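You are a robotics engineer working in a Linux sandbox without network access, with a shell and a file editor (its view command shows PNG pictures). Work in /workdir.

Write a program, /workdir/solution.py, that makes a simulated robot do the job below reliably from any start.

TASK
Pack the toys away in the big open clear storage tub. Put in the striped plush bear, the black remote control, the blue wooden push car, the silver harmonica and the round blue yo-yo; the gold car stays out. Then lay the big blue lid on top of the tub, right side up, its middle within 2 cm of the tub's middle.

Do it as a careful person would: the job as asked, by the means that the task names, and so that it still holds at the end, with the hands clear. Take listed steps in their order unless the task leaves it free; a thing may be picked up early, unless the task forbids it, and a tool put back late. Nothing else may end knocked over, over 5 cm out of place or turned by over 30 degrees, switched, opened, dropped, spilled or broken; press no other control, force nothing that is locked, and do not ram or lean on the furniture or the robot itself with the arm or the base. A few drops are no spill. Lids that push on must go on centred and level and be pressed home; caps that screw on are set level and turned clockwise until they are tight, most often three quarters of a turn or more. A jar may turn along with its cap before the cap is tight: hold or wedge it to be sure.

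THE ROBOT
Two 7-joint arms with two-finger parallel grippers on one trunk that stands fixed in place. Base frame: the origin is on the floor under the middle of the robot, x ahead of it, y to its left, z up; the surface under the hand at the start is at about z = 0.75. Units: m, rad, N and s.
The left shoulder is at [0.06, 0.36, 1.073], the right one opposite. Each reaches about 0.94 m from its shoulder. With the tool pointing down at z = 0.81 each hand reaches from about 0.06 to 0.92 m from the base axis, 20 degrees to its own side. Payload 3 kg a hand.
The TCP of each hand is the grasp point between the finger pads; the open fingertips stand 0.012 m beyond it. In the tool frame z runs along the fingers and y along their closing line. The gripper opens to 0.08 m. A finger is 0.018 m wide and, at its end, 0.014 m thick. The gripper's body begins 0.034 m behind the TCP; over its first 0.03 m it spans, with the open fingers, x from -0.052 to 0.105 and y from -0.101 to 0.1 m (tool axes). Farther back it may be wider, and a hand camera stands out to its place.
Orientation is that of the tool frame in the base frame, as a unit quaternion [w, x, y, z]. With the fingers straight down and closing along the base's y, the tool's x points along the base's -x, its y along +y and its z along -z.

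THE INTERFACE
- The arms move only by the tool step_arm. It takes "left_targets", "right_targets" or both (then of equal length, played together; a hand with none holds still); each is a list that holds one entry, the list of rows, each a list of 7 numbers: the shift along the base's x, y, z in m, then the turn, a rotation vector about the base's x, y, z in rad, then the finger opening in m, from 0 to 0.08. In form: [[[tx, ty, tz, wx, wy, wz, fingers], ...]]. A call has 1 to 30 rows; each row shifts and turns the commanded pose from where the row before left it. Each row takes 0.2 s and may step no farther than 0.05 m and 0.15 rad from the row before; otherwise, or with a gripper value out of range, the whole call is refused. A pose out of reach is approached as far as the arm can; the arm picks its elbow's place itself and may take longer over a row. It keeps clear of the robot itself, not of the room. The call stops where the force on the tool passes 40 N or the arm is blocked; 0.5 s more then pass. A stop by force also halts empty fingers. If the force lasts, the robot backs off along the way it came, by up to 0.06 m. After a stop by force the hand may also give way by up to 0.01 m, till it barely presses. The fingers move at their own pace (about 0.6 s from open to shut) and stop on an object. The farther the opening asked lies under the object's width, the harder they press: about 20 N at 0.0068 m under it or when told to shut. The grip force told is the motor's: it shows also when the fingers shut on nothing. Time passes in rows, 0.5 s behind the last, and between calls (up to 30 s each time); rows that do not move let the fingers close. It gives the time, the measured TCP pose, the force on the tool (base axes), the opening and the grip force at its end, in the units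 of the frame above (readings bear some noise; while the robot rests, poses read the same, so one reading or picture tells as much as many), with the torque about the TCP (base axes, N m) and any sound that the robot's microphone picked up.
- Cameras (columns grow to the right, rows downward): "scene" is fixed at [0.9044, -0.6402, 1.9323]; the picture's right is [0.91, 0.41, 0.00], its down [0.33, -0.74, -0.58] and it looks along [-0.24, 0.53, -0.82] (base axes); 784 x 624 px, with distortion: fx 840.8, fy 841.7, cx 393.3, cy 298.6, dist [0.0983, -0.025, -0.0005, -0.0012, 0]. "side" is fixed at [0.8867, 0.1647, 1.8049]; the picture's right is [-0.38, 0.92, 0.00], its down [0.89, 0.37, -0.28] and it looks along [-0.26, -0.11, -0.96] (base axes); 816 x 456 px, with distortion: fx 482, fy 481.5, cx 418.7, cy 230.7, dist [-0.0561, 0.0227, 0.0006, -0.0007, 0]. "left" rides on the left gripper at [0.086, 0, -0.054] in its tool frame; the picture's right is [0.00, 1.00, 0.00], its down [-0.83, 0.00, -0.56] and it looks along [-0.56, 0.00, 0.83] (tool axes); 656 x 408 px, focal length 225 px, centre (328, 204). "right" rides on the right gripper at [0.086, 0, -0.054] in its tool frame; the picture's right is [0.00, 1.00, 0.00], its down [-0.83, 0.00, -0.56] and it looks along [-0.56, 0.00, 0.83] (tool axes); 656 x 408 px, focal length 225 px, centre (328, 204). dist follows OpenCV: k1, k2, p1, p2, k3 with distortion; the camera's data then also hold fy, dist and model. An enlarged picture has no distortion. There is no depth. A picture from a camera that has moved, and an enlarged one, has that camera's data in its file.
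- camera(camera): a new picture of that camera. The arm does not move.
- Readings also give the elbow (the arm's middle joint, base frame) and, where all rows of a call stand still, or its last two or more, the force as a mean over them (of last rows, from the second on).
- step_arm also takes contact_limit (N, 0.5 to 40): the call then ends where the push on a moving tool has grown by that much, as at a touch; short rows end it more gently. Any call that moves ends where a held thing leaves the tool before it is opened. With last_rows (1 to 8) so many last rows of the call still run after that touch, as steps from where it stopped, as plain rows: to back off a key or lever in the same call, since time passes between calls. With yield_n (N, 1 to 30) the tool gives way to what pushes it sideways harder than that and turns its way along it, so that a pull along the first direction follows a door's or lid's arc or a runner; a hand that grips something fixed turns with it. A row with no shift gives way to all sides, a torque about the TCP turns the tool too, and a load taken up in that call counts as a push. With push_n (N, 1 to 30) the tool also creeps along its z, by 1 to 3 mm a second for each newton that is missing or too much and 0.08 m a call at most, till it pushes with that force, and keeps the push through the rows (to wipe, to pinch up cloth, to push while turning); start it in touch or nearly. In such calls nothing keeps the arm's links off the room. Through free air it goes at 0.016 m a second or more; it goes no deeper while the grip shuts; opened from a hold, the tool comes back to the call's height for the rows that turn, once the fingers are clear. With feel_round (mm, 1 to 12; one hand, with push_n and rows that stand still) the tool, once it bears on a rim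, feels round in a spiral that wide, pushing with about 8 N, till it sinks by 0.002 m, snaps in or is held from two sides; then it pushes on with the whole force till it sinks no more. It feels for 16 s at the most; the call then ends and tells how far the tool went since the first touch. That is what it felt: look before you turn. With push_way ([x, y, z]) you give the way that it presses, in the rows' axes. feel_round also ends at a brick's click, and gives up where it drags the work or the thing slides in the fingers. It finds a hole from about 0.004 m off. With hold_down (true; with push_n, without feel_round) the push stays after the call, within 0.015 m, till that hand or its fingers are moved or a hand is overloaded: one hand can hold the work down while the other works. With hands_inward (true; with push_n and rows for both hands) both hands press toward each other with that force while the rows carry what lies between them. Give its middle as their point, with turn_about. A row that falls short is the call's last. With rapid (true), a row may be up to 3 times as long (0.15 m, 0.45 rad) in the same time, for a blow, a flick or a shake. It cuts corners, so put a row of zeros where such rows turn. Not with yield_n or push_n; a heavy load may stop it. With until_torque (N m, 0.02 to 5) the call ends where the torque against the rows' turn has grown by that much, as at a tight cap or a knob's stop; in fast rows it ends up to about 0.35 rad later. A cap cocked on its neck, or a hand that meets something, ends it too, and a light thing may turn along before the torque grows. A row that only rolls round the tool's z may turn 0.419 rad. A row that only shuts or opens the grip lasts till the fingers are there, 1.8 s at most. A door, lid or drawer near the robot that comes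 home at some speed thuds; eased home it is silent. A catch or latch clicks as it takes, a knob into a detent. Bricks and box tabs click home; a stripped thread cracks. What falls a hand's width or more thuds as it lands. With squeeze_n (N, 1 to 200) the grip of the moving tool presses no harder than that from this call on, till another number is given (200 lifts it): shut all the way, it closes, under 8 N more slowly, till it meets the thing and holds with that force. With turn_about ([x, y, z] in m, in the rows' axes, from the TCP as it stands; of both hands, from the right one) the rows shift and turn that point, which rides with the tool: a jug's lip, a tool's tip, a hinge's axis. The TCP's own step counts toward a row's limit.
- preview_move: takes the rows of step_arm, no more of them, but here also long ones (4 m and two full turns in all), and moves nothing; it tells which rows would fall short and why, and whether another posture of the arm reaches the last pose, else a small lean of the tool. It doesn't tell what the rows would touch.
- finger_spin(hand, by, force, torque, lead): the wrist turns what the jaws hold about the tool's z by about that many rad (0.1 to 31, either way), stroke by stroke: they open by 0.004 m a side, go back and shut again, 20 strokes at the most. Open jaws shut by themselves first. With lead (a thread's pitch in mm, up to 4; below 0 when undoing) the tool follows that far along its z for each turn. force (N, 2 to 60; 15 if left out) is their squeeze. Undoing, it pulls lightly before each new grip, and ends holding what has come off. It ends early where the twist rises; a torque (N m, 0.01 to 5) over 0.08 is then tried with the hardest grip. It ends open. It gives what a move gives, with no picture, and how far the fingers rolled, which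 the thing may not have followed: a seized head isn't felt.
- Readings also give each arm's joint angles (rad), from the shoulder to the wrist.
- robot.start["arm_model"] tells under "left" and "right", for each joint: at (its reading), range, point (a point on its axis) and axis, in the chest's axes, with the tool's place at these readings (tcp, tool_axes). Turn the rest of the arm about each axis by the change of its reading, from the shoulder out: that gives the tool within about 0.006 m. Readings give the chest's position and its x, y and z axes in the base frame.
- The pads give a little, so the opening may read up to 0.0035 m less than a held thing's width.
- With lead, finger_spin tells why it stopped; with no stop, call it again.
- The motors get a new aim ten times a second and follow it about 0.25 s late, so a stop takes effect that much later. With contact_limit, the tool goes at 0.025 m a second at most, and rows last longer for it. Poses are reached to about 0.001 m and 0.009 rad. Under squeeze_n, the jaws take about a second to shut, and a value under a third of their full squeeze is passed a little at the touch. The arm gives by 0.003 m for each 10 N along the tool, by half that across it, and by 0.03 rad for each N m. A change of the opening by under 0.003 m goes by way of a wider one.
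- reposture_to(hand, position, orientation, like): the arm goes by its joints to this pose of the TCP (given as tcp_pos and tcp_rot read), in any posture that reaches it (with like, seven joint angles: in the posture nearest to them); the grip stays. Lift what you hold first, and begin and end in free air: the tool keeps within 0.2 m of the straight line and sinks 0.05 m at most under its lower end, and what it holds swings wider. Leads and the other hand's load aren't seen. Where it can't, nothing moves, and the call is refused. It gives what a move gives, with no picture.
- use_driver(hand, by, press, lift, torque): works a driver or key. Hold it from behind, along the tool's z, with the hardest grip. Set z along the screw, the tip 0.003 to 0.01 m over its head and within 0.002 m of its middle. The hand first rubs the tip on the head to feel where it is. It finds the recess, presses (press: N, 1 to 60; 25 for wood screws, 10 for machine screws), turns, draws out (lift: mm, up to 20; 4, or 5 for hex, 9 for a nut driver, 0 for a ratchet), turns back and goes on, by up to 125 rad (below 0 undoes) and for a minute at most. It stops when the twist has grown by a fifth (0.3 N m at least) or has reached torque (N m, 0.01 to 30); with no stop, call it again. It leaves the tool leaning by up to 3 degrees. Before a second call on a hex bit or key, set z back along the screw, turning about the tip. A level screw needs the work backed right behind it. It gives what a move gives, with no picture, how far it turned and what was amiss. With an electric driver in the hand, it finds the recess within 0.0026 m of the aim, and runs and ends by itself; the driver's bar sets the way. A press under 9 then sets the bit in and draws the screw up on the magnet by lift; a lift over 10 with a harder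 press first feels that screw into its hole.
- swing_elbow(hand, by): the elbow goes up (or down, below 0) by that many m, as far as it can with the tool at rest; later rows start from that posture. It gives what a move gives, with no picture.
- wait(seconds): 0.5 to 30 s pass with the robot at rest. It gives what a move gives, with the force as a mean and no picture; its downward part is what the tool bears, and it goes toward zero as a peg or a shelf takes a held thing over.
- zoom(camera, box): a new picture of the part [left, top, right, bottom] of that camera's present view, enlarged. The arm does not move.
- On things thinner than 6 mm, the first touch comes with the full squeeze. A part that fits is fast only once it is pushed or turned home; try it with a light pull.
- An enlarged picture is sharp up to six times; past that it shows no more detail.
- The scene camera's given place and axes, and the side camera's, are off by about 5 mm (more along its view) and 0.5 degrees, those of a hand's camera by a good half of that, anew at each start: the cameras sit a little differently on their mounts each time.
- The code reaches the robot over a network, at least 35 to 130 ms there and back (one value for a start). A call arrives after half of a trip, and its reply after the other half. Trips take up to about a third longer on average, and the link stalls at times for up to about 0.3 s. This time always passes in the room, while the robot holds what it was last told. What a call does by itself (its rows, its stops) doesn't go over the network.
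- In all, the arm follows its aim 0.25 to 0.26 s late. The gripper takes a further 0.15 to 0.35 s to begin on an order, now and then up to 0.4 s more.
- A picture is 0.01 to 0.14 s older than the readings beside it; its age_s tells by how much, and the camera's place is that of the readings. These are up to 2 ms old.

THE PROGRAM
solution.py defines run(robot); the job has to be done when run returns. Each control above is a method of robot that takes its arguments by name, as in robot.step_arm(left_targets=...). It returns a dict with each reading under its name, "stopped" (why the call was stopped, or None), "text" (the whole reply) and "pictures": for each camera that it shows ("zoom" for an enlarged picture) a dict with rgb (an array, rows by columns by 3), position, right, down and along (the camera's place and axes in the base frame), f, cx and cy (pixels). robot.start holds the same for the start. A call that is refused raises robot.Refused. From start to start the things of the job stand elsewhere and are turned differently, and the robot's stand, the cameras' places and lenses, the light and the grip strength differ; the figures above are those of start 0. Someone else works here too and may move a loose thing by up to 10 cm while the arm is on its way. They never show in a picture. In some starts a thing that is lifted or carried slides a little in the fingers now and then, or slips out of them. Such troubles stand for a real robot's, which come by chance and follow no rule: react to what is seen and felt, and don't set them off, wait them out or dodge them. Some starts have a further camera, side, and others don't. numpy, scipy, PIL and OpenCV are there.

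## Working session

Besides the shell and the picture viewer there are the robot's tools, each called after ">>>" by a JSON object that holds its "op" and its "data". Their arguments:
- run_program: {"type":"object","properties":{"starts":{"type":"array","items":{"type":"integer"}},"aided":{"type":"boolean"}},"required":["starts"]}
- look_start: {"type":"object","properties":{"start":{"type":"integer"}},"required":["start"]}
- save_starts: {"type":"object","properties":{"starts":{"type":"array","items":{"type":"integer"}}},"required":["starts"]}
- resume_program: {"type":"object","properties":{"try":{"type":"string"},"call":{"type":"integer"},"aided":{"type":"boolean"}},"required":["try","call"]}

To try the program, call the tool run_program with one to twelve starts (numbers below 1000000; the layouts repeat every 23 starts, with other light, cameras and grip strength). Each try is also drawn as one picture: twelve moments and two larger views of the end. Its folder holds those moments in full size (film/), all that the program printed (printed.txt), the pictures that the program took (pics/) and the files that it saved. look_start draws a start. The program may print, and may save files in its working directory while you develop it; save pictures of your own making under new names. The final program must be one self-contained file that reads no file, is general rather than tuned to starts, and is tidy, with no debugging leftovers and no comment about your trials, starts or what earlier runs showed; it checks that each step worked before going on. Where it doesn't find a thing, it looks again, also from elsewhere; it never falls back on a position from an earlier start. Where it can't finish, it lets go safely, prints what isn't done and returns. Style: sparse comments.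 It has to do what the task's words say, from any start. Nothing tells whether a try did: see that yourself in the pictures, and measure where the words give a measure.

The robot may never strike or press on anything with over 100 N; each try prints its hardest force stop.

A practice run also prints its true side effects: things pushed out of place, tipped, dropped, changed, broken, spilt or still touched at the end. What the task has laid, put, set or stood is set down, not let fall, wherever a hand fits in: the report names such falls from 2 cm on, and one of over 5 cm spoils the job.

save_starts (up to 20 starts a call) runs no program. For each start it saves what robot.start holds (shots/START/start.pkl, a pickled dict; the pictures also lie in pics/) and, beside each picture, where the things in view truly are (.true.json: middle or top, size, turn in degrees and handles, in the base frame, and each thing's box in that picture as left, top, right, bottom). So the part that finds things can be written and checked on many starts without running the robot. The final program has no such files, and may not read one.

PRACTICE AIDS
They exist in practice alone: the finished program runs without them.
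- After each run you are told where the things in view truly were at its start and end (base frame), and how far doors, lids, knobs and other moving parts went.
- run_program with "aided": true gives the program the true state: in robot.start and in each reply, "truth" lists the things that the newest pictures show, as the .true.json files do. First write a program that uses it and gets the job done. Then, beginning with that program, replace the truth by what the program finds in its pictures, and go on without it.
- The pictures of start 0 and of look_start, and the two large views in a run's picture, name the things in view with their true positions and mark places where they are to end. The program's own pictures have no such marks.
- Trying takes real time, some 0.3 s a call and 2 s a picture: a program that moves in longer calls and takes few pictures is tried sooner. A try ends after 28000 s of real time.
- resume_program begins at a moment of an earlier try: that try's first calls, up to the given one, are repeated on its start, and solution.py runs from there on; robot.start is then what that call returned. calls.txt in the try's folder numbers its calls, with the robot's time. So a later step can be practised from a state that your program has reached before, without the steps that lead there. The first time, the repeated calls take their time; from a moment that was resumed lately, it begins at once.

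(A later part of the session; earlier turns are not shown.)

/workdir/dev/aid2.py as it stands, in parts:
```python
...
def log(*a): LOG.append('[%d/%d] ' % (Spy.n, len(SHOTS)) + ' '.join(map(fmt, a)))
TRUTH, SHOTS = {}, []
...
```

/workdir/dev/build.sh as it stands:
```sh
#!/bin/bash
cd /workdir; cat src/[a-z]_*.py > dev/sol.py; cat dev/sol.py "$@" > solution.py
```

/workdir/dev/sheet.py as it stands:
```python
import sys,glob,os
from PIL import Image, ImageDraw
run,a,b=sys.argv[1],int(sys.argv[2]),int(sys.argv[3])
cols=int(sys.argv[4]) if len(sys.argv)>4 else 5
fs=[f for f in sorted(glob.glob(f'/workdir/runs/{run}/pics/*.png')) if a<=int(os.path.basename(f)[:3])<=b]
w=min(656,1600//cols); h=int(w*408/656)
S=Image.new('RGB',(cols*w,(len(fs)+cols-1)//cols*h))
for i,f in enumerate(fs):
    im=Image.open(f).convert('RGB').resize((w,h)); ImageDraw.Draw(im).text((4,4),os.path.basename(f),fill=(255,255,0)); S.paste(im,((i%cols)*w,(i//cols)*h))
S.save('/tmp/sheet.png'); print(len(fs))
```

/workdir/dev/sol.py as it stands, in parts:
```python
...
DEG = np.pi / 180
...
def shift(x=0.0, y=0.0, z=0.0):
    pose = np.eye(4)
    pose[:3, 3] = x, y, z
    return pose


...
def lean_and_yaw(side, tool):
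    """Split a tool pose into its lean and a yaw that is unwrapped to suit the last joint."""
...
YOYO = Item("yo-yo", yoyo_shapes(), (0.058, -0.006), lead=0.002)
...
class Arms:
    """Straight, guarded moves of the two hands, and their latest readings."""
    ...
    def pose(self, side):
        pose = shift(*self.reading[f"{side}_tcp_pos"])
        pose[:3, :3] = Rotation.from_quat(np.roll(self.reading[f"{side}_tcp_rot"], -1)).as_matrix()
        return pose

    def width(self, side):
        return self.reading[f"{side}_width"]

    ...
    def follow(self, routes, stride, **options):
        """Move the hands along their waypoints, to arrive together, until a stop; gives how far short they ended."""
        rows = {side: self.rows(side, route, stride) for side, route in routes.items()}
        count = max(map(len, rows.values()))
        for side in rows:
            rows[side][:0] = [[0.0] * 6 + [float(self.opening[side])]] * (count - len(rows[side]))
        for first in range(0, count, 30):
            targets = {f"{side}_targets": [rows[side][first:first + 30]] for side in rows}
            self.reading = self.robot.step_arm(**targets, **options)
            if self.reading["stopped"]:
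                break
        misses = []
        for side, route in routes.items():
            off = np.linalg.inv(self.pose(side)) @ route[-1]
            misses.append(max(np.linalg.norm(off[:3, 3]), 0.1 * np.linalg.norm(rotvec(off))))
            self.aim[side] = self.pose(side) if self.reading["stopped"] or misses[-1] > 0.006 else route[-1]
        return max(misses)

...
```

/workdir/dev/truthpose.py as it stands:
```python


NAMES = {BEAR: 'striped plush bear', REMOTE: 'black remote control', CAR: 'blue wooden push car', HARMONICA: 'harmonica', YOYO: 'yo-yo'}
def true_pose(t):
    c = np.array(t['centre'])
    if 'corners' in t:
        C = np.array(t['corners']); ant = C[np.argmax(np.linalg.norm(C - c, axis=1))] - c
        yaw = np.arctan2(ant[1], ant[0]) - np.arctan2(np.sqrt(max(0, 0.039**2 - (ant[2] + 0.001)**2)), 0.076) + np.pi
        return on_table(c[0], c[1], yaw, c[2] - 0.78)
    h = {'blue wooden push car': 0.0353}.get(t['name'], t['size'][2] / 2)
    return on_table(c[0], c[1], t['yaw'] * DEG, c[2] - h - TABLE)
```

>>> {"op": "run_program", "data": {"starts": [459,482,505,443,453,454,455,457,458,440,441,452]}}

```text
start 459: the program ran to its end; ended at 496 s after 204 calls; force stops 0; side effects: none; picture: runs/093_start459/film.png
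truly, at the start (base frame, m): striped plush bear middle [0.543, -0.238, 0.78]; clear storage tub middle [0.482, 0.014, 0.804], turned -86.0 degrees; blue wooden push car middle [0.639, 0.301, 0.785], turned 84.0 degrees; black remote control middle [0.703, -0.382, 0.765], turned -25.0 degrees; yo-yo middle [0.918, -0.113, 0.768], turned 62.0 degrees; harmonica middle [0.772, -0.024, 0.76], turned -100.0 degrees; blue tub lid middle [0.317, -0.29, 0.757], turned -90.0 degrees; battery middle [0.56, 0.285, 0.761], turned 3.0 degrees; rear push car wheels middle [0.635, 0.263, 0.766], turned to 0.0 degrees (shut 0.0, open 360.0); battery middle [0.56, 0.32, 0.761], turned 0.0 degrees; white battery tray middle [0.56, 0.32, 0.757], turned -90.0 degrees; battery middle [0.56, 0.355, 0.761], turned -3.0 degrees; front push car wheels middle [0.643, 0.339, 0.766], turned to 0.0 degrees (shut 0.0, open 360.0); left car door middle [0.667, -0.497, 0.779], turned to 0.0 degrees (shut 0.0, open 60.0); rear axle middle [0.61, -0.532, 0.765], turned to -0.0 degrees (shut 0.0, open 360.0); gold toy car middle [0.662, -0.531, 0.781], turned -89.0 degrees
truly, at the end (base frame, m): striped plush bear middle [0.415, 0.007, 0.786]; clear storage tub middle [0.483, 0.013, 0.804], turned -87.0 degrees; blue wooden push car middle [0.53, 0.026, 0.789], turned 94.0 degrees; black remote control middle [0.482, 0.044, 0.769], turned -87.0 degrees; yo-yo middle [0.486, -0.051, 0.772], turned 133.0 degrees; harmonica middle [0.48, 0.06, 0.795], turned -86.0 degrees; blue tub lid middle [0.483, 0.013, 0.857], turned -88.0 degrees; plastic cup middle [0.675, 0.52, 0.8], turned -90.0 degrees; sponge middle [0.55, 0.495, 0.766]; rear axle middle [0.61, -0.532, 0.765], turned to -0.0 degrees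 (shut 0.0, open 360.0); right car door middle [0.668, -0.564, 0.779], turned to 0.0 degrees (shut 0.0, open 60.0); gold toy car middle [0.662, -0.531, 0.781], turned -89.0 degrees; left car door middle [0.667, -0.497, 0.779], turned to 0.0 degrees (shut 0.0, open 60.0); small steel screwdriver middle [0.638, -0.635, 0.754], turned -149.0 degrees; surface spray bottle trigger middle [0.844, 0.52, 0.93], turned to -0.0 degrees (shut 0.0, open 20.0); left front wheel middle [0.714, -0.494, 0.765], turned to 0.0 degrees (shut 0.0, open 360.0)
truly, parts that move: rear push car wheels turns from 0 (shut) to 360 (open) degrees: 0 at the start, -2.5 to 3.7 on the way, 3.7 at the end; front push car wheels turns from 0 (shut) to 360 (open) degrees: 0 at the start, -2.4 to 4.4 on the way, 4.4 at the end; left car door turns from 0 (shut) to 60 (open) degrees: 0 at the start, 0 to 0 on the way, 0 at the end; rear axle turns from 0 (shut) to 360 (open) degrees: -0 at the start, -0 to -0 on the way, -0 at the end; kitchen scale tare button slides from 0 (shut) to 2 (open) mm: -0 at the start, -0 to -0 on the way, -0 at the end; orange forward key slides from 0 (shut) to 2 (open) mm: -0 at the start, -0 to -0 on the way, -0 at the end; black reverse key slides from 0 (shut) to 2 (open) mm: -0 at the start, -0 to -0 on the way, -0 at the end; clear pencil case lid turns from 0 (shut) to 110 (open) degrees: 134.7 at the start, 134.7 to 134.7 on the way, 134.7 at the end

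start 482: the program ran to its end; ended at 538 s after 230 calls; force stops 0; side effects: none; picture: runs/093_start482/film.png
truly, at the start (base frame, m): striped plush bear middle [0.543, -0.238, 0.78]; clear storage tub middle [0.482, 0.014, 0.804], turned -86.0 degrees; blue wooden push car middle [0.639, 0.301, 0.785], turned 84.0 degrees; black remote control middle [0.703, -0.382, 0.765], turned -25.0 degrees; yo-yo middle [0.918, -0.113, 0.768], turned 62.0 degrees; harmonica middle [0.772, -0.024, 0.76], turned -100.0 degrees; blue tub lid middle [0.317, -0.29, 0.757], turned -90.0 degrees; rear push car wheels middle [0.635, 0.263, 0.766], turned to 0.0 degrees (shut 0.0, open 360.0); battery middle [0.56, 0.285, 0.761], turned 3.0 degrees; battery middle [0.56, 0.32, 0.761], turned 0.0 degrees; white battery tray middle [0.56, 0.32, 0.757], turned -90.0 degrees; front push car wheels middle [0.643, 0.339, 0.766], turned to 0.0 degrees (shut 0.0, open 360.0); battery middle [0.56, 0.355, 0.761], turned -3.0 degrees; kitchen scale tare button middle [0.729, 0.32, 0.769], slid to -0.0 (shut 0.0, open 0.002); orange forward key middle [0.666, -0.383, 0.767], slid to -0.0 (shut 0.0, open 0.002); black reverse key middle [0.695, -0.394, 0.766], slid to -0.0 (shut 0.0, open 0.002)
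truly, at the end (base frame, m): striped plush bear middle [0.414, 0.006, 0.786]; clear storage tub middle [0.482, 0.016, 0.804], turned -86.0 degrees; blue wooden push car middle [0.528, 0.026, 0.789], turned 97.0 degrees; black remote control middle [0.479, 0.045, 0.769], turned -85.0 degrees; yo-yo middle [0.485, -0.048, 0.772], turned 141.0 degrees; harmonica middle [0.478, 0.056, 0.795], turned -86.0 degrees; blue tub lid middle [0.482, 0.016, 0.857], turned -87.0 degrees; sponge middle [0.55, 0.495, 0.766]; plastic cup middle [0.675, 0.52, 0.8], turned -90.0 degrees; rear axle middle [0.61, -0.532, 0.765], turned to -0.0 degrees (shut 0.0, open 360.0); right car door middle [0.668, -0.565, 0.779], turned to 0.0 degrees (shut 0.0, open 60.0); gold toy car middle [0.662, -0.531, 0.781], turned -89.0 degrees; left car door middle [0.667, -0.498, 0.779], turned to 0.0 degrees (shut 0.0, open 60.0); small steel screwdriver middle [0.637, -0.635, 0.754], turned -149.0 degrees; surface spray bottle trigger middle [0.844, 0.52, 0.93], turned to -0.0 degrees (shut 0.0, open 20.0); left front wheel middle [0.714, -0.494, 0.765], turned to 0.0 degrees (shut 0.0, open 360.0)
truly, parts that move: rear push car wheels turns from 0 (shut) to 360 (open) degrees: 0 at the start, -14.1 to 5.5 on the way, -14.1 at the end; front push car wheels turns from 0 (shut) to 360 (open) degrees: 0 at the start, 0 to 14.2 on the way, 7.8 at the end; kitchen scale tare button slides from 0 (shut) to 2 (open) mm: -0 at the start, -0 to -0 on the way, -0 at the end; orange forward key slides from 0 (shut) to 2 (open) mm: -0 at the start, -0 to -0 on the way, -0 at the end; black reverse key slides from 0 (shut) to 2 (open) mm: -0 at the start, -0 to -0 on the way, -0 at the end; surface spray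 bottle trigger turns from 0 (shut) to 20 (open) degrees: -0 at the start, -0 to -0 on the way, -0 at the end; left car door turns from 0 (shut) to 60 (open) degrees: 0 at the start, 0 to 0 on the way, 0 at the end; rear axle turns from 0 (shut) to 360 (open) degrees: -0 at the start, -0 to -0 on the way, -0 at the end

start 505: the program ran to its end; ended at 547 s after 230 calls; force stops 0; side effects: none; picture: runs/093_start505/film.png
truly, at the start (base frame, m): striped plush bear middle [0.543, -0.238, 0.78]; clear storage tub middle [0.482, 0.014, 0.804], turned -86.0 degrees; blue wooden push car middle [0.639, 0.301, 0.785], turned 84.0 degrees; black remote control middle [0.703, -0.382, 0.765], turned -25.0 degrees; yo-yo middle [0.918, -0.113, 0.768], turned 62.0 degrees; harmonica middle [0.772, -0.024, 0.76], turned -100.0 degrees; blue tub lid middle [0.317, -0.29, 0.757], turned -90.0 degrees; orange forward key middle [0.667, -0.383, 0.767], slid to -0.0 (shut 0.0, open 0.002); black reverse key middle [0.696, -0.394, 0.766], slid to -0.0 (shut 0.0, open 0.002); battery middle [0.56, 0.285, 0.761], turned 3.0 degrees; rear push car wheels middle [0.635, 0.263, 0.766], turned to 0.0 degrees (shut 0.0, open 360.0); battery middle [0.56, 0.32, 0.761], turned 0.0 degrees
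truly, at the end (base frame, m): striped plush bear middle [0.417, 0.007, 0.786]; clear storage tub middle [0.483, 0.015, 0.804], turned -87.0 degrees; blue wooden push car middle [0.541, 0.021, 0.789], turned 92.0 degrees; black remote control middle [0.484, 0.046, 0.769], turned -88.0 degrees; yo-yo middle [0.469, -0.058, 0.772], turned 136.0 degrees; harmonica middle [0.483, 0.048, 0.795], turned -86.0 degrees; blue tub lid middle [0.484, 0.014, 0.857], turned -86.0 degrees; sponge middle [0.55, 0.495, 0.766]; plastic cup middle [0.675, 0.52, 0.8], turned -90.0 degrees; rear axle middle [0.61, -0.532, 0.765], turned to -0.0 degrees (shut 0.0, open 360.0); right car door middle [0.668, -0.564, 0.779], turned to 0.0 degrees (shut 0.0, open 60.0); gold toy car middle [0.662, -0.531, 0.781], turned -89.0 degrees; left car door middle [0.667, -0.497, 0.779], turned to 0.0 degrees (shut 0.0, open 60.0); small steel screwdriver middle [0.638, -0.635, 0.754], turned -149.0 degrees; surface spray bottle trigger middle [0.844, 0.52, 0.93], turned to -0.0 degrees (shut 0.0, open 20.0); left front wheel middle [0.714, -0.494, 0.765], turned to 0.0 degrees (shut 0.0, open 360.0)
truly, parts that move: orange forward key slides from 0 (shut) to 2 (open) mm: -0 at the start, -0 to -0 on the way, -0 at the end; black reverse key slides from 0 (shut) to 2 (open) mm: -0 at the start, -0 to -0 on the way, -0 at the end; rear push car wheels turns from 0 (shut) to 360 (open) degrees: 0 at the start, -17.7 to 0 on the way, -17.7 at the end; front push car wheels turns from 0 (shut) to 360 (open) degrees: 0 at the start, -14.4 to 0 on the way, -14.4 at the end; kitchen scale tare button slides from 0 (shut) to 2 (open) mm: -0 at the start, -0 to -0 on the way, -0 at the end; surface spray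 bottle trigger turns from 0 (shut) to 20 (open) degrees: -0 at the start, -0 to -0 on the way, -0 at the end; left car door turns from 0 (shut) to 60 (open) degrees: 0 at the start, 0 to 0 on the way, 0 at the end; rear axle turns from 0 (shut) to 360 (open) degrees: -0 at the start, -0 to -0 on the way, -0 at the end

start 443: the program ran to its end; ended at 686 s after 315 calls; force stops 0; side effects: yo-yo was let fall 5 cm into its place; picture: runs/093_start443/film.png
truly, at the start (base frame, m): striped plush bear middle [0.601, -0.128, 0.78]; clear storage tub middle [0.47, 0.224, 0.804], turned -83.0 degrees; blue wooden push car middle [0.718, 0.311, 0.785], turned 81.0 degrees; black remote control middle [0.74, -0.226, 0.765], turned 79.0 degrees; yo-yo middle [0.867, 0.026, 0.768], turned -90.0 degrees; harmonica middle [0.713, 0.006, 0.76], turned 92.0 degrees; blue tub lid middle [0.337, -0.14, 0.757], turned -90.0 degrees; left car door middle [0.687, -0.348, 0.779], turned to 0.0 degrees (shut 0.0, open 60.0); rear axle middle [0.63, -0.382, 0.765], turned to -0.0 degrees (shut 0.0, open 360.0); gold toy car middle [0.682, -0.381, 0.781], turned -89.0 degrees; rear push car wheels middle [0.712, 0.273, 0.766], turned to 0.0 degrees (shut 0.0, open 360.0); right car door middle [0.688, -0.415, 0.779], turned to 0.0 degrees (shut 0.0, open 60.0); left front wheel middle [0.734, -0.344, 0.765], turned to 0.0 degrees (shut 0.0, open 360.0); front push car wheels middle [0.724, 0.348, 0.766], turned to 0.0 degrees (shut 0.0, open 360.0); battery middle [0.56, 0.435, 0.761], turned 3.0 degrees; battery middle [0.56, 0.47, 0.761], turned 0.0 degrees
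truly, at the end (base frame, m): striped plush bear middle [0.402, 0.211, 0.785]; clear storage tub middle [0.47, 0.224, 0.804], turned -83.0 degrees; blue wooden push car middle [0.523, 0.222, 0.789], turned -81.0 degrees; black remote control middle [0.476, 0.188, 0.769], turned 97.0 degrees; yo-yo middle [0.933, 0.073, 0.768], turned -15.0 degrees; harmonica middle [0.474, 0.185, 0.795], turned 97.0 degrees; blue tub lid middle [0.337, -0.14, 0.757], turned -90.0 degrees; sponge middle [0.55, 0.645, 0.766]; plastic cup middle [0.675, 0.67, 0.8], turned -90.0 degrees; battery middle [0.56, 0.505, 0.761], turned -3.0 degrees; battery middle [0.56, 0.47, 0.761], turned 0.0 degrees; white battery tray middle [0.56, 0.47, 0.757], turned -90.0 degrees; battery middle [0.56, 0.435, 0.761], turned 3.0 degrees; surface spray bottle trigger middle [0.844, 0.67, 0.93], turned to -0.0 degrees (shut 0.0, open 20.0); small steel screwdriver middle [0.657, -0.485, 0.754], turned -149.0 degrees; right car door middle [0.688, -0.415, 0.779], turned to 0.0 degrees (shut 0.0, open 60.0)
truly, parts that move: left car door turns from 0 (shut) to 60 (open) degrees: 0 at the start, 0 to 0 on the way, 0 at the end; rear axle turns from 0 (shut) to 360 (open) degrees: -0 at the start, -0 to -0 on the way, -0 at the end; rear push car wheels turns from 0 (shut) to 360 (open) degrees: 0 at the start, 0 to 4 on the way, 3.6 at the end; right car door turns from 0 (shut) to 60 (open) degrees: 0 at the start, 0 to 0 on the way, 0 at the end; left front wheel turns from 0 (shut) to 360 (open) degrees: 0 at the start, 0 to 0 on the way, 0 at the end; front push car wheels turns from 0 (shut) to 360 (open) degrees: 0 at the start, 0 to 4.3 on the way, 4.3 at the end; clear pencil case lid turns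 from 0 (shut) to 110 (open) degrees: 134.7 at the start, 134.7 to 134.7 on the way, 134.7 at the end; kitchen scale tare button slides from 0 (shut) to 2 (open) mm: -0 at the start, -0 to -0 on the way, -0 at the end
Stopped, because there is no way to grip the yo-yo. Not in place: yo-yo, lid

start 453: the program ran to its end; ended at 568 s after 251 calls; force stops 0; side effects: none; picture: runs/093_start453/film.png
truly, at the start (base frame, m): striped plush bear middle [0.587, -0.162, 0.78]; clear storage tub middle [0.556, 0.192, 0.804], turned 172.0 degrees; blue wooden push car middle [0.773, 0.149, 0.785], turned 87.0 degrees; black remote control middle [0.756, -0.26, 0.765], turned -6.0 degrees; yo-yo middle [0.896, 0.031, 0.768], turned 78.0 degrees; harmonica middle [0.768, -0.097, 0.76], turned 129.0 degrees; blue tub lid middle [0.37, -0.23, 0.757], turned -90.0 degrees; front push car wheels middle [0.775, 0.187, 0.766], turned to 0.0 degrees (shut 0.0, open 360.0); rear push car wheels middle [0.771, 0.111, 0.766], turned to 0.0 degrees (shut 0.0, open 360.0); left car door middle [0.72, -0.437, 0.779], turned to 0.0 degrees (shut 0.0, open 60.0); rear axle middle [0.663, -0.471, 0.765], turned to -0.0 degrees (shut 0.0, open 360.0); gold toy car middle [0.715, -0.47, 0.781], turned -89.0 degrees; battery middle [0.56, 0.385, 0.761], turned 3.0 degrees; left front wheel middle [0.767, -0.433, 0.765], turned to 0.0 degrees (shut 0.0, open 360.0)
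truly, at the end (base frame, m): striped plush bear middle [0.503, 0.216, 0.784]; clear storage tub middle [0.556, 0.207, 0.804], turned 174.0 degrees; blue wooden push car middle [0.616, 0.207, 0.789], turned 87.0 degrees; black remote control middle [0.563, 0.174, 0.769], turned 86.0 degrees; yo-yo middle [0.561, 0.268, 0.772], turned 146.0 degrees; harmonica middle [0.562, 0.174, 0.795], turned -99.0 degrees; blue tub lid middle [0.556, 0.207, 0.857], turned -96.0 degrees; sponge middle [0.55, 0.595, 0.766]; plastic cup middle [0.675, 0.62, 0.8], turned -90.0 degrees; battery middle [0.56, 0.455, 0.761], turned -3.0 degrees; battery middle [0.56, 0.42, 0.761], turned 0.0 degrees; rear axle middle [0.663, -0.471, 0.765], turned to -0.0 degrees (shut 0.0, open 360.0); right car door middle [0.721, -0.504, 0.779], turned to 0.0 degrees (shut 0.0, open 60.0); white battery tray middle [0.56, 0.42, 0.757], turned -90.0 degrees; small steel screwdriver middle [0.69, -0.575, 0.754], turned -149.0 degrees; gold toy car middle [0.715, -0.47, 0.781], turned -89.0 degrees
truly, parts that move: front push car wheels turns from 0 (shut) to 360 (open) degrees: 0 at the start, 0 to 143.7 on the way, 113.6 at the end; rear push car wheels turns from 0 (shut) to 360 (open) degrees: 0 at the start, 0 to 83.9 on the way, 49 at the end; left car door turns from 0 (shut) to 60 (open) degrees: 0 at the start, 0 to 0 on the way, 0 at the end; rear axle turns from 0 (shut) to 360 (open) degrees: -0 at the start, -0 to -0 on the way, -0 at the end; left front wheel turns from 0 (shut) to 360 (open) degrees: 0 at the start, 0 to 0 on the way, 0 at the end; kitchen scale tare button slides from 0 (shut) to 2 (open) mm: -0 at the start, -0 to -0 on the way, -0 at the end; orange forward key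 slides from 0 (shut) to 2 (open) mm: -0 at the start, -0 to -0 on the way, -0 at the end; black reverse key slides from 0 (shut) to 2 (open) mm: -0 at the start, -0 to -0 on the way, -0 at the end

start 454: the program ran to its end; ended at 470 s after 204 calls; force stops 0; side effects: none; picture: runs/093_start454/film.png
truly, at the start (base frame, m): striped plush bear middle [0.604, -0.209, 0.78]; clear storage tub middle [0.49, 0.078, 0.804], turned -90.0 degrees; blue wooden push car middle [0.719, 0.204, 0.785], turned -30.0 degrees; black remote control middle [0.759, -0.182, 0.765], turned -62.0 degrees; yo-yo middle [0.88, 0.12, 0.768], turned -3.0 degrees; harmonica middle [0.881, -0.022, 0.76], turned 166.0 degrees; blue tub lid middle [0.37, -0.242, 0.757], turned -90.0 degrees; black reverse key middle [0.745, -0.187, 0.766], slid to -0.0 (shut 0.0, open 0.002); orange forward key middle [0.729, -0.16, 0.767], slid to -0.0 (shut 0.0, open 0.002); left car door middle [0.72, -0.45, 0.779], turned to 0.0 degrees (shut 0.0, open 60.0); clear pencil case middle [0.867, -0.286, 0.76], turned -90.0 degrees; left front wheel middle [0.767, -0.446, 0.765], turned to 0.0 degrees (shut 0.0, open 360.0); gold toy car middle [0.715, -0.483, 0.781], turned -89.0 degrees; rear axle middle [0.663, -0.484, 0.765], turned to -0.0 degrees (shut 0.0, open 360.0); clear pencil case lid middle [0.931, -0.286, 0.791], turned to 134.7 degrees (shut 0.0, open 110.0); rear push car wheels middle [0.686, 0.223, 0.766], turned to 0.0 degrees (shut 0.0, open 360.0)
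truly, at the end (base frame, m): striped plush bear middle [0.491, 0.148, 0.785]; clear storage tub middle [0.488, 0.08, 0.804], turned -91.0 degrees; blue wooden push car middle [0.493, 0.024, 0.789], turned -2.0 degrees; black remote control middle [0.523, 0.073, 0.769], turned -180.0 degrees; yo-yo middle [0.424, 0.089, 0.772], turned -176.0 degrees; harmonica middle [0.523, 0.074, 0.795], turned 0.0 degrees; blue tub lid middle [0.488, 0.08, 0.857], turned -89.0 degrees; sponge middle [0.55, 0.495, 0.766]; plastic cup middle [0.675, 0.52, 0.8], turned -90.0 degrees; rear axle middle [0.663, -0.484, 0.765], turned to -0.0 degrees (shut 0.0, open 360.0); surface spray bottle trigger middle [0.844, 0.52, 0.93], turned to -0.0 degrees (shut 0.0, open 20.0); right car door middle [0.721, -0.517, 0.779], turned to 0.0 degrees (shut 0.0, open 60.0); small steel screwdriver middle [0.69, -0.587, 0.754], turned -149.0 degrees; gold toy car middle [0.715, -0.483, 0.781], turned -89.0 degrees; left car door middle [0.72, -0.45, 0.779], turned to 0.0 degrees (shut 0.0, open 60.0); microfibre cloth middle [0.501, 0.809, 0.743], its own corners [[0.346, 0.968, 0.744], [0.343, 0.665, 0.744], [0.647, 0.657, 0.743], [0.649, 0.959, 0.746]], 100% lying open
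truly, parts that move: black reverse key slides from 0 (shut) to 2 (open) mm: -0 at the start, -0 to -0 on the way, -0 at the end; orange forward key slides from 0 (shut) to 2 (open) mm: -0 at the start, -0 to -0 on the way, -0 at the end; left car door turns from 0 (shut) to 60 (open) degrees: 0 at the start, 0 to 0 on the way, 0 at the end; left front wheel turns from 0 (shut) to 360 (open) degrees: 0 at the start, 0 to 0 on the way, 0 at the end; rear axle turns from 0 (shut) to 360 (open) degrees: -0 at the start, -0 to -0 on the way, -0 at the end; clear pencil case lid turns from 0 (shut) to 110 (open) degrees: 134.7 at the start, 134.7 to 134.7 on the way, 134.7 at the end; rear push car wheels turns from 0 (shut) to 360 (open) degrees: 0 at the start, -16.9 to 2.1 on the way, -16.9 at the end; kitchen scale tare button slides from 0 (shut) to 2 (open) mm: -0 at the start, -0 to -0 on the way, -0 at the end

start 455: the program ran to its end; ended at 553 s after 243 calls; force stops 0; side effects: none; picture: runs/093_start455/film.png
truly, at the start (base frame, m): striped plush bear middle [0.646, -0.153, 0.78]; clear storage tub middle [0.471, 0.121, 0.804], turned 60.0 degrees; blue wooden push car middle [0.899, 0.225, 0.785], turned -146.0 degrees; black remote control middle [0.771, -0.352, 0.765], turned 5.0 degrees; yo-yo middle [0.701, 0.213, 0.768], turned -158.0 degrees; harmonica middle [0.876, 0.047, 0.76], turned -172.0 degrees; blue tub lid middle [0.401, -0.19, 0.757], turned -90.0 degrees; battery middle [0.56, 0.385, 0.761], turned 3.0 degrees; battery middle [0.56, 0.42, 0.761], turned 0.0 degrees; white battery tray middle [0.56, 0.42, 0.757], turned -90.0 degrees; battery middle [0.56, 0.455, 0.761], turned -3.0 degrees; kitchen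 scale tare button middle [0.729, 0.42, 0.769], slid to -0.0 (shut 0.0, open 0.002)
truly, at the end (base frame, m): striped plush bear middle [0.44, 0.059, 0.786]; clear storage tub middle [0.47, 0.12, 0.804], turned 61.0 degrees; blue wooden push car middle [0.504, 0.165, 0.789], turned -29.0 degrees; black remote control middle [0.498, 0.109, 0.769], turned 148.0 degrees; yo-yo middle [0.408, 0.144, 0.772], turned 119.0 degrees; harmonica middle [0.506, 0.106, 0.795], turned 150.0 degrees; blue tub lid middle [0.47, 0.12, 0.857], turned -120.0 degrees; sponge middle [0.55, 0.595, 0.766]; plastic cup middle [0.675, 0.62, 0.8], turned -90.0 degrees; battery middle [0.56, 0.455, 0.761], turned -3.0 degrees; surface spray bottle trigger middle [0.844, 0.62, 0.93], turned to -0.0 degrees (shut 0.0, open 20.0); battery middle [0.56, 0.42, 0.761], turned 0.0 degrees; white battery tray middle [0.56, 0.42, 0.757], turned -90.0 degrees; battery middle [0.56, 0.385, 0.761], turned 3.0 degrees; rear axle middle [0.695, -0.432, 0.765], turned to -0.0 degrees (shut 0.0, open 360.0); small steel screwdriver middle [0.722, -0.535, 0.754], turned -149.0 degrees
truly, parts that move: kitchen scale tare button slides from 0 (shut) to 2 (open) mm: -0 at the start, -0 to -0 on the way, -0 at the end; rear axle turns from 0 (shut) to 360 (open) degrees: -0 at the start, -0 to -0 on the way, -0 at the end; orange forward key slides from 0 (shut) to 2 (open) mm: -0 at the start, -0 to -0 on the way, -0 at the end; left car door turns from 0 (shut) to 60 (open) degrees: 0 at the start, 0 to 0 on the way, 0 at the end; black reverse key slides from 0 (shut) to 2 (open) mm: -0 at the start, -0 to -0 on the way, -0 at the end; front push car wheels turns from 0 (shut) to 360 (open) degrees: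 0 at the start, -0.9 to 8.3 on the way, 8.3 at the end; clear pencil case lid turns from 0 (shut) to 110 (open) degrees: 134.7 at the start, 134.7 to 134.7 on the way, 134.7 at the end; left front wheel turns from 0 (shut) to 360 (open) degrees: 0 at the start, 0 to 0 on the way, 0 at the end

start 457: the program ran to its end; ended at 401 s after 172 calls; force stops 0; side effects: none; picture: runs/093_start457/film.png
truly, at the start (base frame, m): striped plush bear middle [0.502, -0.37, 0.78]; clear storage tub middle [0.487, 0.186, 0.804], turned 109.0 degrees; blue wooden push car middle [0.852, 0.381, 0.785], turned -1.0 degrees; black remote control middle [0.713, -0.092, 0.765], turned 3.0 degrees; yo-yo middle [0.875, 0.132, 0.768], turned 96.0 degrees; harmonica middle [0.691, 0.054, 0.76], turned -64.0 degrees; blue tub lid middle [0.37, -0.167, 0.757], turned -90.0 degrees
truly, at the end (base frame, m): striped plush bear middle [0.425, 0.165, 0.786]; clear storage tub middle [0.488, 0.187, 0.804], turned 109.0 degrees; blue wooden push car middle [0.538, 0.214, 0.789], turned 109.0 degrees; black remote control middle [0.478, 0.222, 0.769], turned -71.0 degrees; yo-yo middle [0.507, 0.134, 0.772], turned 32.0 degrees; harmonica middle [0.476, 0.222, 0.795], turned -71.0 degrees; blue tub lid middle [0.488, 0.186, 0.857], turned -70.0 degrees; battery middle [0.56, 0.555, 0.761], turned -3.0 degrees; sponge middle [0.55, 0.695, 0.766]; battery middle [0.56, 0.52, 0.761], turned 0.0 degrees; white battery tray middle [0.56, 0.52, 0.757], turned -90.0 degrees; battery middle [0.56, 0.485, 0.761], turned 3.0 degrees; plastic cup middle [0.675, 0.72, 0.8], turned -90.0 degrees; surface spray bottle trigger middle [0.844, 0.72, 0.93], turned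 to -0.0 degrees (shut 0.0, open 20.0); kitchen scale tare button middle [0.729, 0.52, 0.769], slid to -0.0 (shut 0.0, open 0.002); small steel screwdriver middle [0.691, -0.513, 0.754], turned -149.0 degrees
truly, parts that move: rear axle turns from 0 (shut) to 360 (open) degrees: -0 at the start, -0 to -0 on the way, -0 at the end; left car door turns from 0 (shut) to 60 (open) degrees: 0 at the start, 0 to 0 on the way, 0 at the end; right car door turns from 0 (shut) to 60 (open) degrees: 0 at the start, 0 to 0 on the way, 0 at the end; left front wheel turns from 0 (shut) to 360 (open) degrees: 0 at the start, 0 to 0 on the way, 0 at the end; orange forward key slides from 0 (shut) to 2 (open) mm: -0 at the start, -0 to -0 on the way, -0 at the end; rear push car wheels turns from 0 (shut) to 360 (open) degrees: 0 at the start, -9.5 to 0 on the way, -9.2 at the end; black reverse key slides from 0 (shut) to 2 (open) mm: -0 at the start, -0 to -0 on the way, -0 at the end; clear pencil case lid turns from 0 (shut) to 110 (open) degrees: 134.7 at the start, 134.7 to 134.7 on the way, 134.7 at the end

start 458: the program ran to its end; ended at 538 s after 232 calls; force stops 0; side effects: none; picture: runs/093_start458/film.png
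truly, at the start (base frame, m): striped plush bear middle [0.607, -0.201, 0.78]; clear storage tub middle [0.543, 0.144, 0.804], turned 106.0 degrees; blue wooden push car middle [0.769, 0.291, 0.785], turned -79.0 degrees; black remote control middle [0.761, -0.229, 0.765], turned -77.0 degrees; yo-yo middle [0.873, -0.006, 0.768], turned 128.0 degrees; harmonica middle [0.57, -0.076, 0.76], turned 167.0 degrees; blue tub lid middle [0.37, -0.228, 0.757], turned -90.0 degrees; battery middle [0.56, 0.385, 0.761], turned 3.0 degrees; battery middle [0.56, 0.42, 0.761], turned 0.0 degrees; white battery tray middle [0.56, 0.42, 0.757], turned -90.0 degrees; orange forward key middle [0.738, -0.201, 0.767], slid to -0.0 (shut 0.0, open 0.002); black reverse key middle [0.747, -0.23, 0.766], slid to -0.0 (shut 0.0, open 0.002); battery middle [0.56, 0.455, 0.761], turned -3.0 degrees; front push car wheels middle [0.776, 0.254, 0.766], turned to -0.0 degrees (shut 0.0, open 360.0); rear push car wheels middle [0.762, 0.328, 0.766], turned to -0.0 degrees (shut 0.0, open 360.0)
truly, at the end (base frame, m): striped plush bear middle [0.566, 0.083, 0.786]; clear storage tub middle [0.543, 0.144, 0.804], turned 106.0 degrees; blue wooden push car middle [0.534, 0.2, 0.789], turned -169.0 degrees; black remote control middle [0.573, 0.153, 0.769], turned -168.0 degrees; yo-yo middle [0.48, 0.109, 0.772], turned 174.0 degrees; harmonica middle [0.576, 0.151, 0.795], turned 17.0 degrees; blue tub lid middle [0.543, 0.144, 0.857], turned -74.0 degrees; sponge middle [0.55, 0.595, 0.766]; plastic cup middle [0.675, 0.62, 0.8], turned -90.0 degrees; battery middle [0.56, 0.455, 0.761], turned -3.0 degrees; surface spray bottle trigger middle [0.844, 0.62, 0.93], turned to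 -0.0 degrees (shut 0.0, open 20.0); battery middle [0.56, 0.42, 0.761], turned 0.0 degrees; rear axle middle [0.663, -0.47, 0.765], turned to -0.0 degrees (shut 0.0, open 360.0); white battery tray middle [0.56, 0.42, 0.757], turned -90.0 degrees; right car door middle [0.721, -0.503, 0.779], turned to 0.0 degrees (shut 0.0, open 60.0); small steel screwdriver middle [0.69, -0.574, 0.754], turned -149.0 degrees
truly, parts that move: orange forward key slides from 0 (shut) to 2 (open) mm: -0 at the start, -0 to -0 on the way, -0 at the end; black reverse key slides from 0 (shut) to 2 (open) mm: -0 at the start, -0 to -0 on the way, -0 at the end; front push car wheels turns from 0 (shut) to 360 (open) degrees: -0 at the start, -7.2 to 23.1 on the way, 22.5 at the end; rear push car wheels turns from 0 (shut) to 360 (open) degrees: -0 at the start, -30.2 to -0 on the way, -29.9 at the end; rear axle turns from 0 (shut) to 360 (open) degrees: -0 at the start, -0 to -0 on the way, -0 at the end; left car door turns from 0 (shut) to 60 (open) degrees: 0 at the start, 0 to 0 on the way, 0 at the end; clear pencil case lid turns from 0 (shut) to 110 (open) degrees: 134.7 at the start, 134.7 to 134.7 on the way, 134.7 at the end; kitchen scale tare button slides from 0 (shut) to 2 (open) mm: -0 at the start, -0 to -0 on the way, -0 at the end

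start 440: the program ran to its end; ended at 486 s after 195 calls; force stops 0; side effects: none; picture: runs/093_start440/film.png
truly, at the start (base frame, m): striped plush bear middle [0.715, -0.239, 0.78]; clear storage tub middle [0.567, 0.218, 0.804], turned -142.0 degrees; blue wooden push car middle [0.864, 0.319, 0.785], turned -51.0 degrees; black remote control middle [0.725, -0.071, 0.765], turned 92.0 degrees; yo-yo middle [0.88, 0.033, 0.768], turned 162.0 degrees; harmonica middle [0.837, -0.095, 0.76], turned -86.0 degrees; blue tub lid middle [0.42, -0.184, 0.757], turned -90.0 degrees; battery middle [0.61, 0.435, 0.761], turned 3.0 degrees; battery middle [0.61, 0.47, 0.761], turned 0.0 degrees; rear push car wheels middle [0.84, 0.348, 0.766], turned to 0.0 degrees (shut 0.0, open 360.0); white battery tray middle [0.61, 0.47, 0.757], turned -90.0 degrees; left car door middle [0.77, -0.39, 0.779], turned to 0.0 degrees (shut 0.0, open 60.0); rear axle middle [0.713, -0.425, 0.765], turned to -0.0 degrees (shut 0.0, open 360.0); front push car wheels middle [0.888, 0.29, 0.766], turned to 0.0 degrees (shut 0.0, open 360.0)
truly, at the end (base frame, m): striped plush bear middle [0.606, 0.164, 0.785]; clear storage tub middle [0.566, 0.219, 0.804], turned -142.0 degrees; blue wooden push car middle [0.537, 0.269, 0.789], turned 32.0 degrees; black remote control middle [0.589, 0.243, 0.769], turned -144.0 degrees; yo-yo middle [0.518, 0.168, 0.772], turned 149.0 degrees; harmonica middle [0.593, 0.246, 0.795], turned -142.0 degrees; blue tub lid middle [0.566, 0.219, 0.857], turned -50.0 degrees; sponge middle [0.6, 0.645, 0.766]; battery middle [0.61, 0.505, 0.761], turned -3.0 degrees; battery middle [0.61, 0.47, 0.761], turned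 0.0 degrees; plastic cup middle [0.725, 0.67, 0.8], turned -90.0 degrees; white battery tray middle [0.61, 0.47, 0.757], turned -90.0 degrees; battery middle [0.61, 0.435, 0.761], turned 3.0 degrees; rear axle middle [0.713, -0.425, 0.765], turned to -0.0 degrees (shut 0.0, open 360.0); surface spray bottle trigger middle [0.894, 0.67, 0.93], turned to -0.0 degrees (shut 0.0, open 20.0); small steel screwdriver middle [0.741, -0.529, 0.754], turned -149.0 degrees
truly, parts that move: rear push car wheels turns from 0 (shut) to 360 (open) degrees: 0 at the start, -6.5 to 2.1 on the way, 1.3 at the end; left car door turns from 0 (shut) to 60 (open) degrees: 0 at the start, 0 to 0 on the way, 0 at the end; rear axle turns from 0 (shut) to 360 (open) degrees: -0 at the start, -0 to -0 on the way, -0 at the end; front push car wheels turns from 0 (shut) to 360 (open) degrees: 0 at the start, -2.9 to 3.7 on the way, 3.3 at the end; right car door turns from 0 (shut) to 60 (open) degrees: 0 at the start, 0 to 0 on the way, 0 at the end; left front wheel turns from 0 (shut) to 360 (open) degrees: 0 at the start, 0 to 0 on the way, 0 at the end; clear pencil case lid turns from 0 (shut) to 110 (open) degrees: 134.7 at the start, 134.7 to 134.7 on the way, 134.7 at the end; kitchen scale tare button slides from 0 (shut) to 2 (open) mm: -0 at the start, -0 to -0 on the way, -0 at the end

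start 441: the program ran to its end; ended at 495 s after 210 calls; force stops 0; side effects: none; picture: runs/093_start441/film.png
truly, at the start (base frame, m): striped plush bear middle [0.641, -0.208, 0.78]; clear storage tub middle [0.473, 0.134, 0.804], turned 76.0 degrees; blue wooden push car middle [0.737, 0.199, 0.785], turned 168.0 degrees; black remote control middle [0.858, -0.032, 0.765], turned -159.0 degrees; yo-yo middle [0.713, 0.036, 0.768], turned 165.0 degrees; harmonica middle [0.854, 0.082, 0.76], turned 149.0 degrees; blue tub lid middle [0.404, -0.19, 0.757], turned -90.0 degrees; left car door middle [0.754, -0.398, 0.779], turned to 0.0 degrees (shut 0.0, open 60.0); battery middle [0.56, 0.385, 0.761], turned 3.0 degrees; rear axle middle [0.697, -0.432, 0.765], turned to -0.0 degrees (shut 0.0, open 360.0); front push car wheels middle [0.7, 0.207, 0.766], turned to 0.0 degrees (shut 0.0, open 360.0); gold toy car middle [0.749, -0.431, 0.781], turned -89.0 degrees
truly, at the end (base frame, m): striped plush bear middle [0.41, 0.153, 0.784]; clear storage tub middle [0.475, 0.134, 0.804], turned 76.0 degrees; blue wooden push car middle [0.527, 0.129, 0.789], turned 75.0 degrees; black remote control middle [0.487, 0.165, 0.769], turned -106.0 degrees; yo-yo middle [0.447, 0.069, 0.772], turned -115.0 degrees; harmonica middle [0.487, 0.174, 0.795], turned -105.0 degrees; blue tub lid middle [0.475, 0.134, 0.857], turned -105.0 degrees; sponge middle [0.55, 0.595, 0.766]; plastic cup middle [0.675, 0.62, 0.8], turned -90.0 degrees; battery middle [0.56, 0.455, 0.761], turned -3.0 degrees; battery middle [0.56, 0.42, 0.761], turned 0.0 degrees; white battery tray middle [0.56, 0.42, 0.757], turned -90.0 degrees; battery middle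 [0.56, 0.385, 0.761], turned 3.0 degrees; rear axle middle [0.697, -0.432, 0.765], turned to -0.0 degrees (shut 0.0, open 360.0); small steel screwdriver middle [0.724, -0.535, 0.754], turned -149.0 degrees; right car door middle [0.755, -0.465, 0.779], turned to 0.0 degrees (shut 0.0, open 60.0)
truly, parts that move: left car door turns from 0 (shut) to 60 (open) degrees: 0 at the start, 0 to 0 on the way, 0 at the end; rear axle turns from 0 (shut) to 360 (open) degrees: -0 at the start, -0 to -0 on the way, -0 at the end; front push car wheels turns from 0 (shut) to 360 (open) degrees: 0 at the start, -2.7 to 0 on the way, -1.5 at the end; rear push car wheels turns from 0 (shut) to 360 (open) degrees: 0 at the start, -1.9 to 0 on the way, -0.5 at the end; kitchen scale tare button slides from 0 (shut) to 2 (open) mm: -0 at the start, -0 to -0 on the way, -0 at the end; clear pencil case lid turns from 0 (shut) to 110 (open) degrees: 134.7 at the start, 134.7 to 134.7 on the way, 134.7 at the end; left front wheel turns from 0 (shut) to 360 (open) degrees: 0 at the start, 0 to 0 on the way, 0 at the end; black reverse key slides from 0 (shut) to 2 (open) mm: -0 at the start, -0 to -0 on the way, -0 at the end

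start 452: the program ran to its end; ended at 453 s after 193 calls; force stops 0; side effects: none; picture: runs/093_start452/film.png
truly, at the start (base frame, m): striped plush bear middle [0.655, 0.007, 0.78]; clear storage tub middle [0.528, 0.23, 0.804], turned -90.0 degrees; blue wooden push car middle [0.922, 0.136, 0.785], turned -122.0 degrees; black remote control middle [0.796, -0.189, 0.765], turned -23.0 degrees; yo-yo middle [0.869, -0.039, 0.768], turned -92.0 degrees; harmonica middle [0.719, 0.172, 0.76], turned 40.0 degrees; blue tub lid middle [0.408, -0.09, 0.757], turned -90.0 degrees; battery middle [0.66, 0.485, 0.761], turned 3.0 degrees; battery middle [0.66, 0.52, 0.761], turned 0.0 degrees; white battery tray middle [0.66, 0.52, 0.757], turned -90.0 degrees; battery middle [0.66, 0.555, 0.761], turned -3.0 degrees; rear axle middle [0.701, -0.332, 0.765], turned to -0.0 degrees (shut 0.0, open 360.0); left car door middle [0.758, -0.298, 0.779], turned to 0.0 degrees (shut 0.0, open 60.0); orange forward key middle [0.76, -0.191, 0.767], slid to -0.0 (shut 0.0, open 0.002); gold toy car middle [0.753, -0.331, 0.781], turned -89.0 degrees; kitchen scale tare button middle [0.829, 0.52, 0.769], slid to -0.0 (shut 0.0, open 0.002)
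truly, at the end (base frame, m): striped plush bear middle [0.528, 0.298, 0.784]; clear storage tub middle [0.529, 0.23, 0.804], turned -90.0 degrees; blue wooden push car middle [0.541, 0.176, 0.789], turned 180.0 degrees; black remote control middle [0.56, 0.226, 0.769], turned 180.0 degrees; yo-yo middle [0.464, 0.242, 0.772], turned 58.0 degrees; harmonica middle [0.566, 0.236, 0.795], turned 0.0 degrees; blue tub lid middle [0.529, 0.23, 0.857], turned -90.0 degrees; battery middle [0.66, 0.555, 0.761], turned -3.0 degrees; sponge middle [0.65, 0.695, 0.766]; battery middle [0.66, 0.52, 0.761], turned 0.0 degrees; white battery tray middle [0.66, 0.52, 0.757], turned -90.0 degrees; battery middle [0.66, 0.485, 0.761], turned 3.0 degrees; plastic cup middle [0.775, 0.72, 0.8], turned -90.0 degrees; small steel screwdriver middle [0.728, -0.435, 0.754], turned -149.0 degrees; kitchen scale tare button middle [0.829, 0.52, 0.769], slid to -0.0 (shut 0.0, open 0.002); right car door middle [0.759, -0.365, 0.779], turned to 0.0 degrees (shut 0.0, open 60.0)
truly, parts that move: rear axle turns from 0 (shut) to 360 (open) degrees: -0 at the start, -0 to -0 on the way, -0 at the end; left car door turns from 0 (shut) to 60 (open) degrees: 0 at the start, 0 to 0 on the way, 0 at the end; orange forward key slides from 0 (shut) to 2 (open) mm: -0 at the start, -0 to -0 on the way, -0 at the end; kitchen scale tare button slides from 0 (shut) to 2 (open) mm: -0 at the start, -0 to -0 on the way, -0 at the end; right car door turns from 0 (shut) to 60 (open) degrees: 0 at the start, 0 to 0 on the way, 0 at the end; black reverse key slides from 0 (shut) to 2 (open) mm: -0 at the start, -0 to -0 on the way, -0 at the end; left front wheel turns from 0 (shut) to 360 (open)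 degrees: 0 at the start, 0 to 0 on the way, 0 at the end; front push car wheels turns from 0 (shut) to 360 (open) degrees: 0 at the start, -4.1 to 38.1 on the way, 32.3 at the end
```

```bash
cd /workdir; R=runs/093_start443; paste <(grep camera $R/calls.txt | cut -d' ' -f1,2) <(ls $R/pics | grep png | grep -v ^000) | sed -n 36,90p | paste - - - - -; sed -n 112,200p $R/calls.txt | sed 's/ s / /; s/step_arm/st/' | paste - - - - - - - -
```

```text
114 273.5	142_left.png	119 286.4	147_right.png	122 292.6	151_right.png	125 301.1	154_right.png	136 330.2	167_left.png
138 332.7	169_left.png	141 344.2	173_left.png	144 350.2	176_left.png	148 361.9	180_left.png	156 380.3	189_left.png
158 382.9	192_left.png	163 397.1	197_right.png	166 403.3	201_right.png	169 410.8	204_right.png	179 437.4	215_left.png
181 439.9	217_left.png	183 447.6	219_left.png	186 453.8	223_left.png	196 469.8	233_left.png	198 472.2	235_left.png
200 476.4	238_left.png	202 479.1	240_left.png	204 484.1	242_left.png	206 486.6	244_left.png	208 490.9	246_left.png
210 493.3	248_left.png	212 498.4	250_left.png	214 501.2	252_left.png	216 505.5	255_left.png	218 507.9	257_left.png
220 513.0	259_left.png	222 515.7	261_left.png	224 520.0	263_left.png	226 522.6	265_left.png	228 527.8	267_left.png
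230 530.4	269_left.png	232 534.8	272_left.png	234 537.5	274_left.png	236 542.6	276_left.png	238 545.1	278_left.png
240 549.4	280_left.png	242 552.0	282_left.png	244 557.1	284_left.png	246 559.6	286_left.png	248 563.8	289_left.png
250 566.4	291_left.png	252 571.4	293_left.png	254 573.9	295_left.png	256 578.1	297_left.png	258 580.8	299_left.png
260 585.9	301_left.png	262 588.5	303_left.png	264 592.7	305_left.png	266 595.4	308_left.png	268 600.4	310_left.png
112 270.8 camera	113 273.4 st	114 273.5 camera	115 277.9 st	116 278.7 st	117 280.5 reposture_to	118 286.3 st	119 286.4 camera
120 287.6 st	121 292.4 st	122 292.6 camera	123 294.4 st	124 301.0 st	125 301.1 camera	126 302.0 st	127 308.8 st
128 310.6 st	129 311.7 wait	130 313.0 st	131 316.2 st	132 318.5 st	133 320.2 reposture_to	134 326.1 st	135 330.1 st
136 330.2 camera	137 332.5 st	138 332.7 camera	139 343.0 st	140 344.0 st	141 344.2 camera	142 345.5 st	143 350.1 st
144 350.2 camera	145 352.2 st	146 358.9 st	147 361.7 st	148 361.9 camera	149 362.8 st	150 369.4 st	151 371.0 st
152 372.1 wait	153 373.7 st	154 376.5 st	155 380.1 st	156 380.3 camera	157 382.8 st	158 382.9 camera	159 387.5 st
160 388.3 st	161 390.3 reposture_to	162 397.0 st	163 397.1 camera	164 398.5 st	165 403.1 st	166 403.3 camera	167 405.0 st
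168 410.7 st	169 410.8 camera	170 411.7 st	171 418.4 st	172 419.5 wait	173 420.7 st	174 423.7 st	175 426.0 st
176 427.6 reposture_to	177 433.3 st	178 437.3 st	179 437.4 camera	180 439.8 st	181 439.9 camera	182 447.5 st	183 447.6 camera
184 448.8 st	185 453.6 st	186 453.8 camera	187 455.6 st	188 458.0 st	189 459.1 wait	190 460.3 wait	191 461.9 st
192 464.2 st	193 465.2 st	194 466.3 reposture_to	195 469.6 st	196 469.8 camera	197 472.1 st	198 472.2 camera	199 476.3 st
200 476.4 camera							
```

View /workdir/runs/093_start443/film.png

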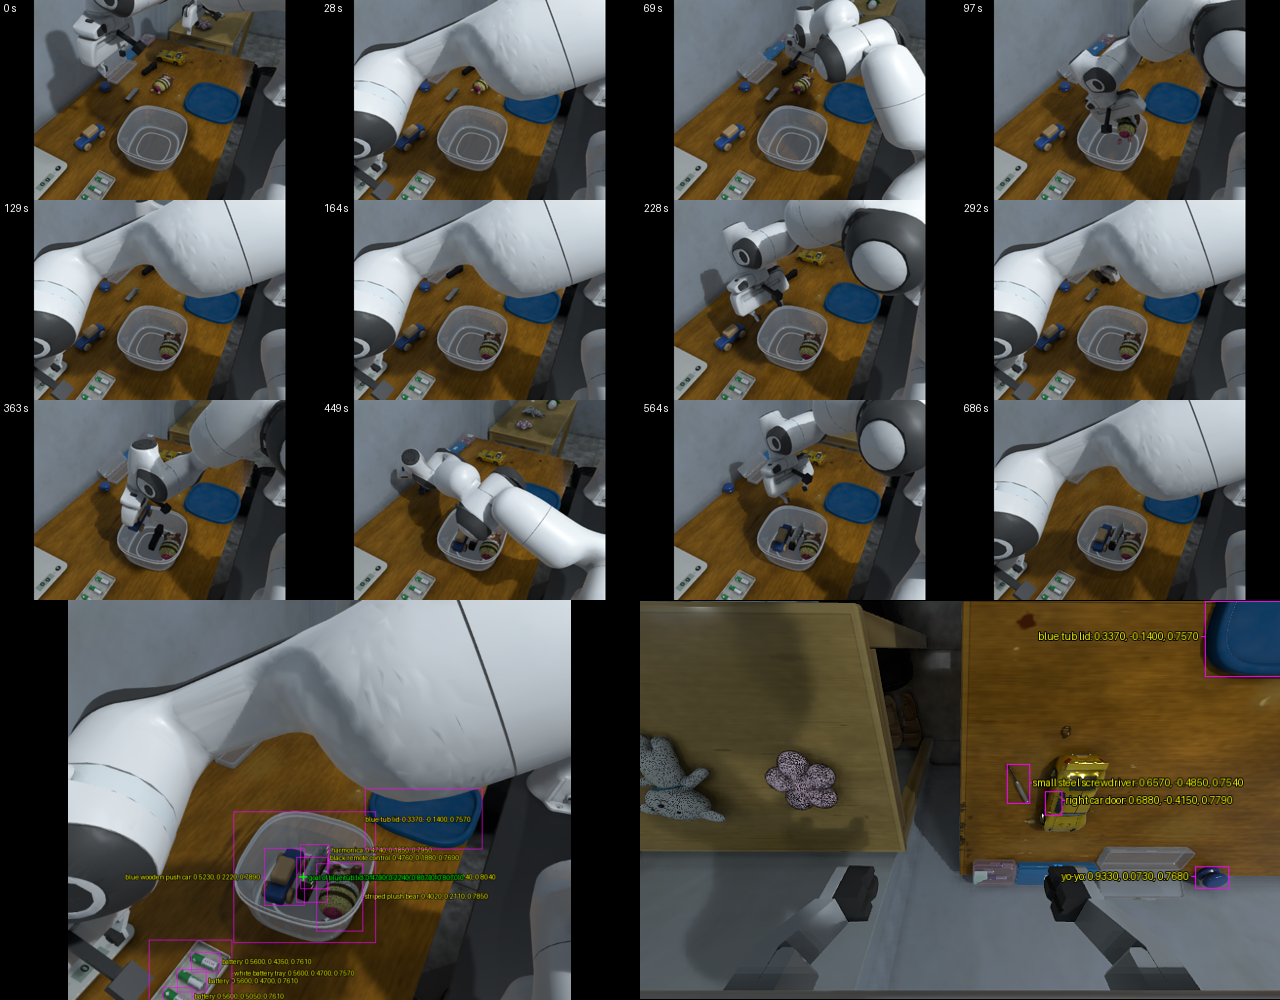

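```bash
cd /workdir; python3 dev/sheet.py 093_start443 219 233 3; cat > dev/e34.py <<'E'


def _run(robot):
    arms = Arms(robot); side = 'left'; arms.opening[side] = 0.0
    robot.camera(camera=side)
    for k in range(9):
        t = TRUTH[NAMES[YOYO]]; r = arms.reading
        log('TEST', arms.pose(side)[:3, 3], (lean_and_yaw(side, arms.pose(side))[0][:2] / DEG).round(), 'closing', arms.pose(side)[:3, 1], arms.width(side), r['left_gripper_force'], r['left_contact_force'], t['centre'], t['tilt'], r['stopped'])
        arms.follow({side: [shift(z=0.012) @ arms.aim[side]]}, 0.03); robot.camera(camera=side)
E
dev/build.sh dev/truthpose.py dev/aid2.py dev/e34.py
```

```text
3
```

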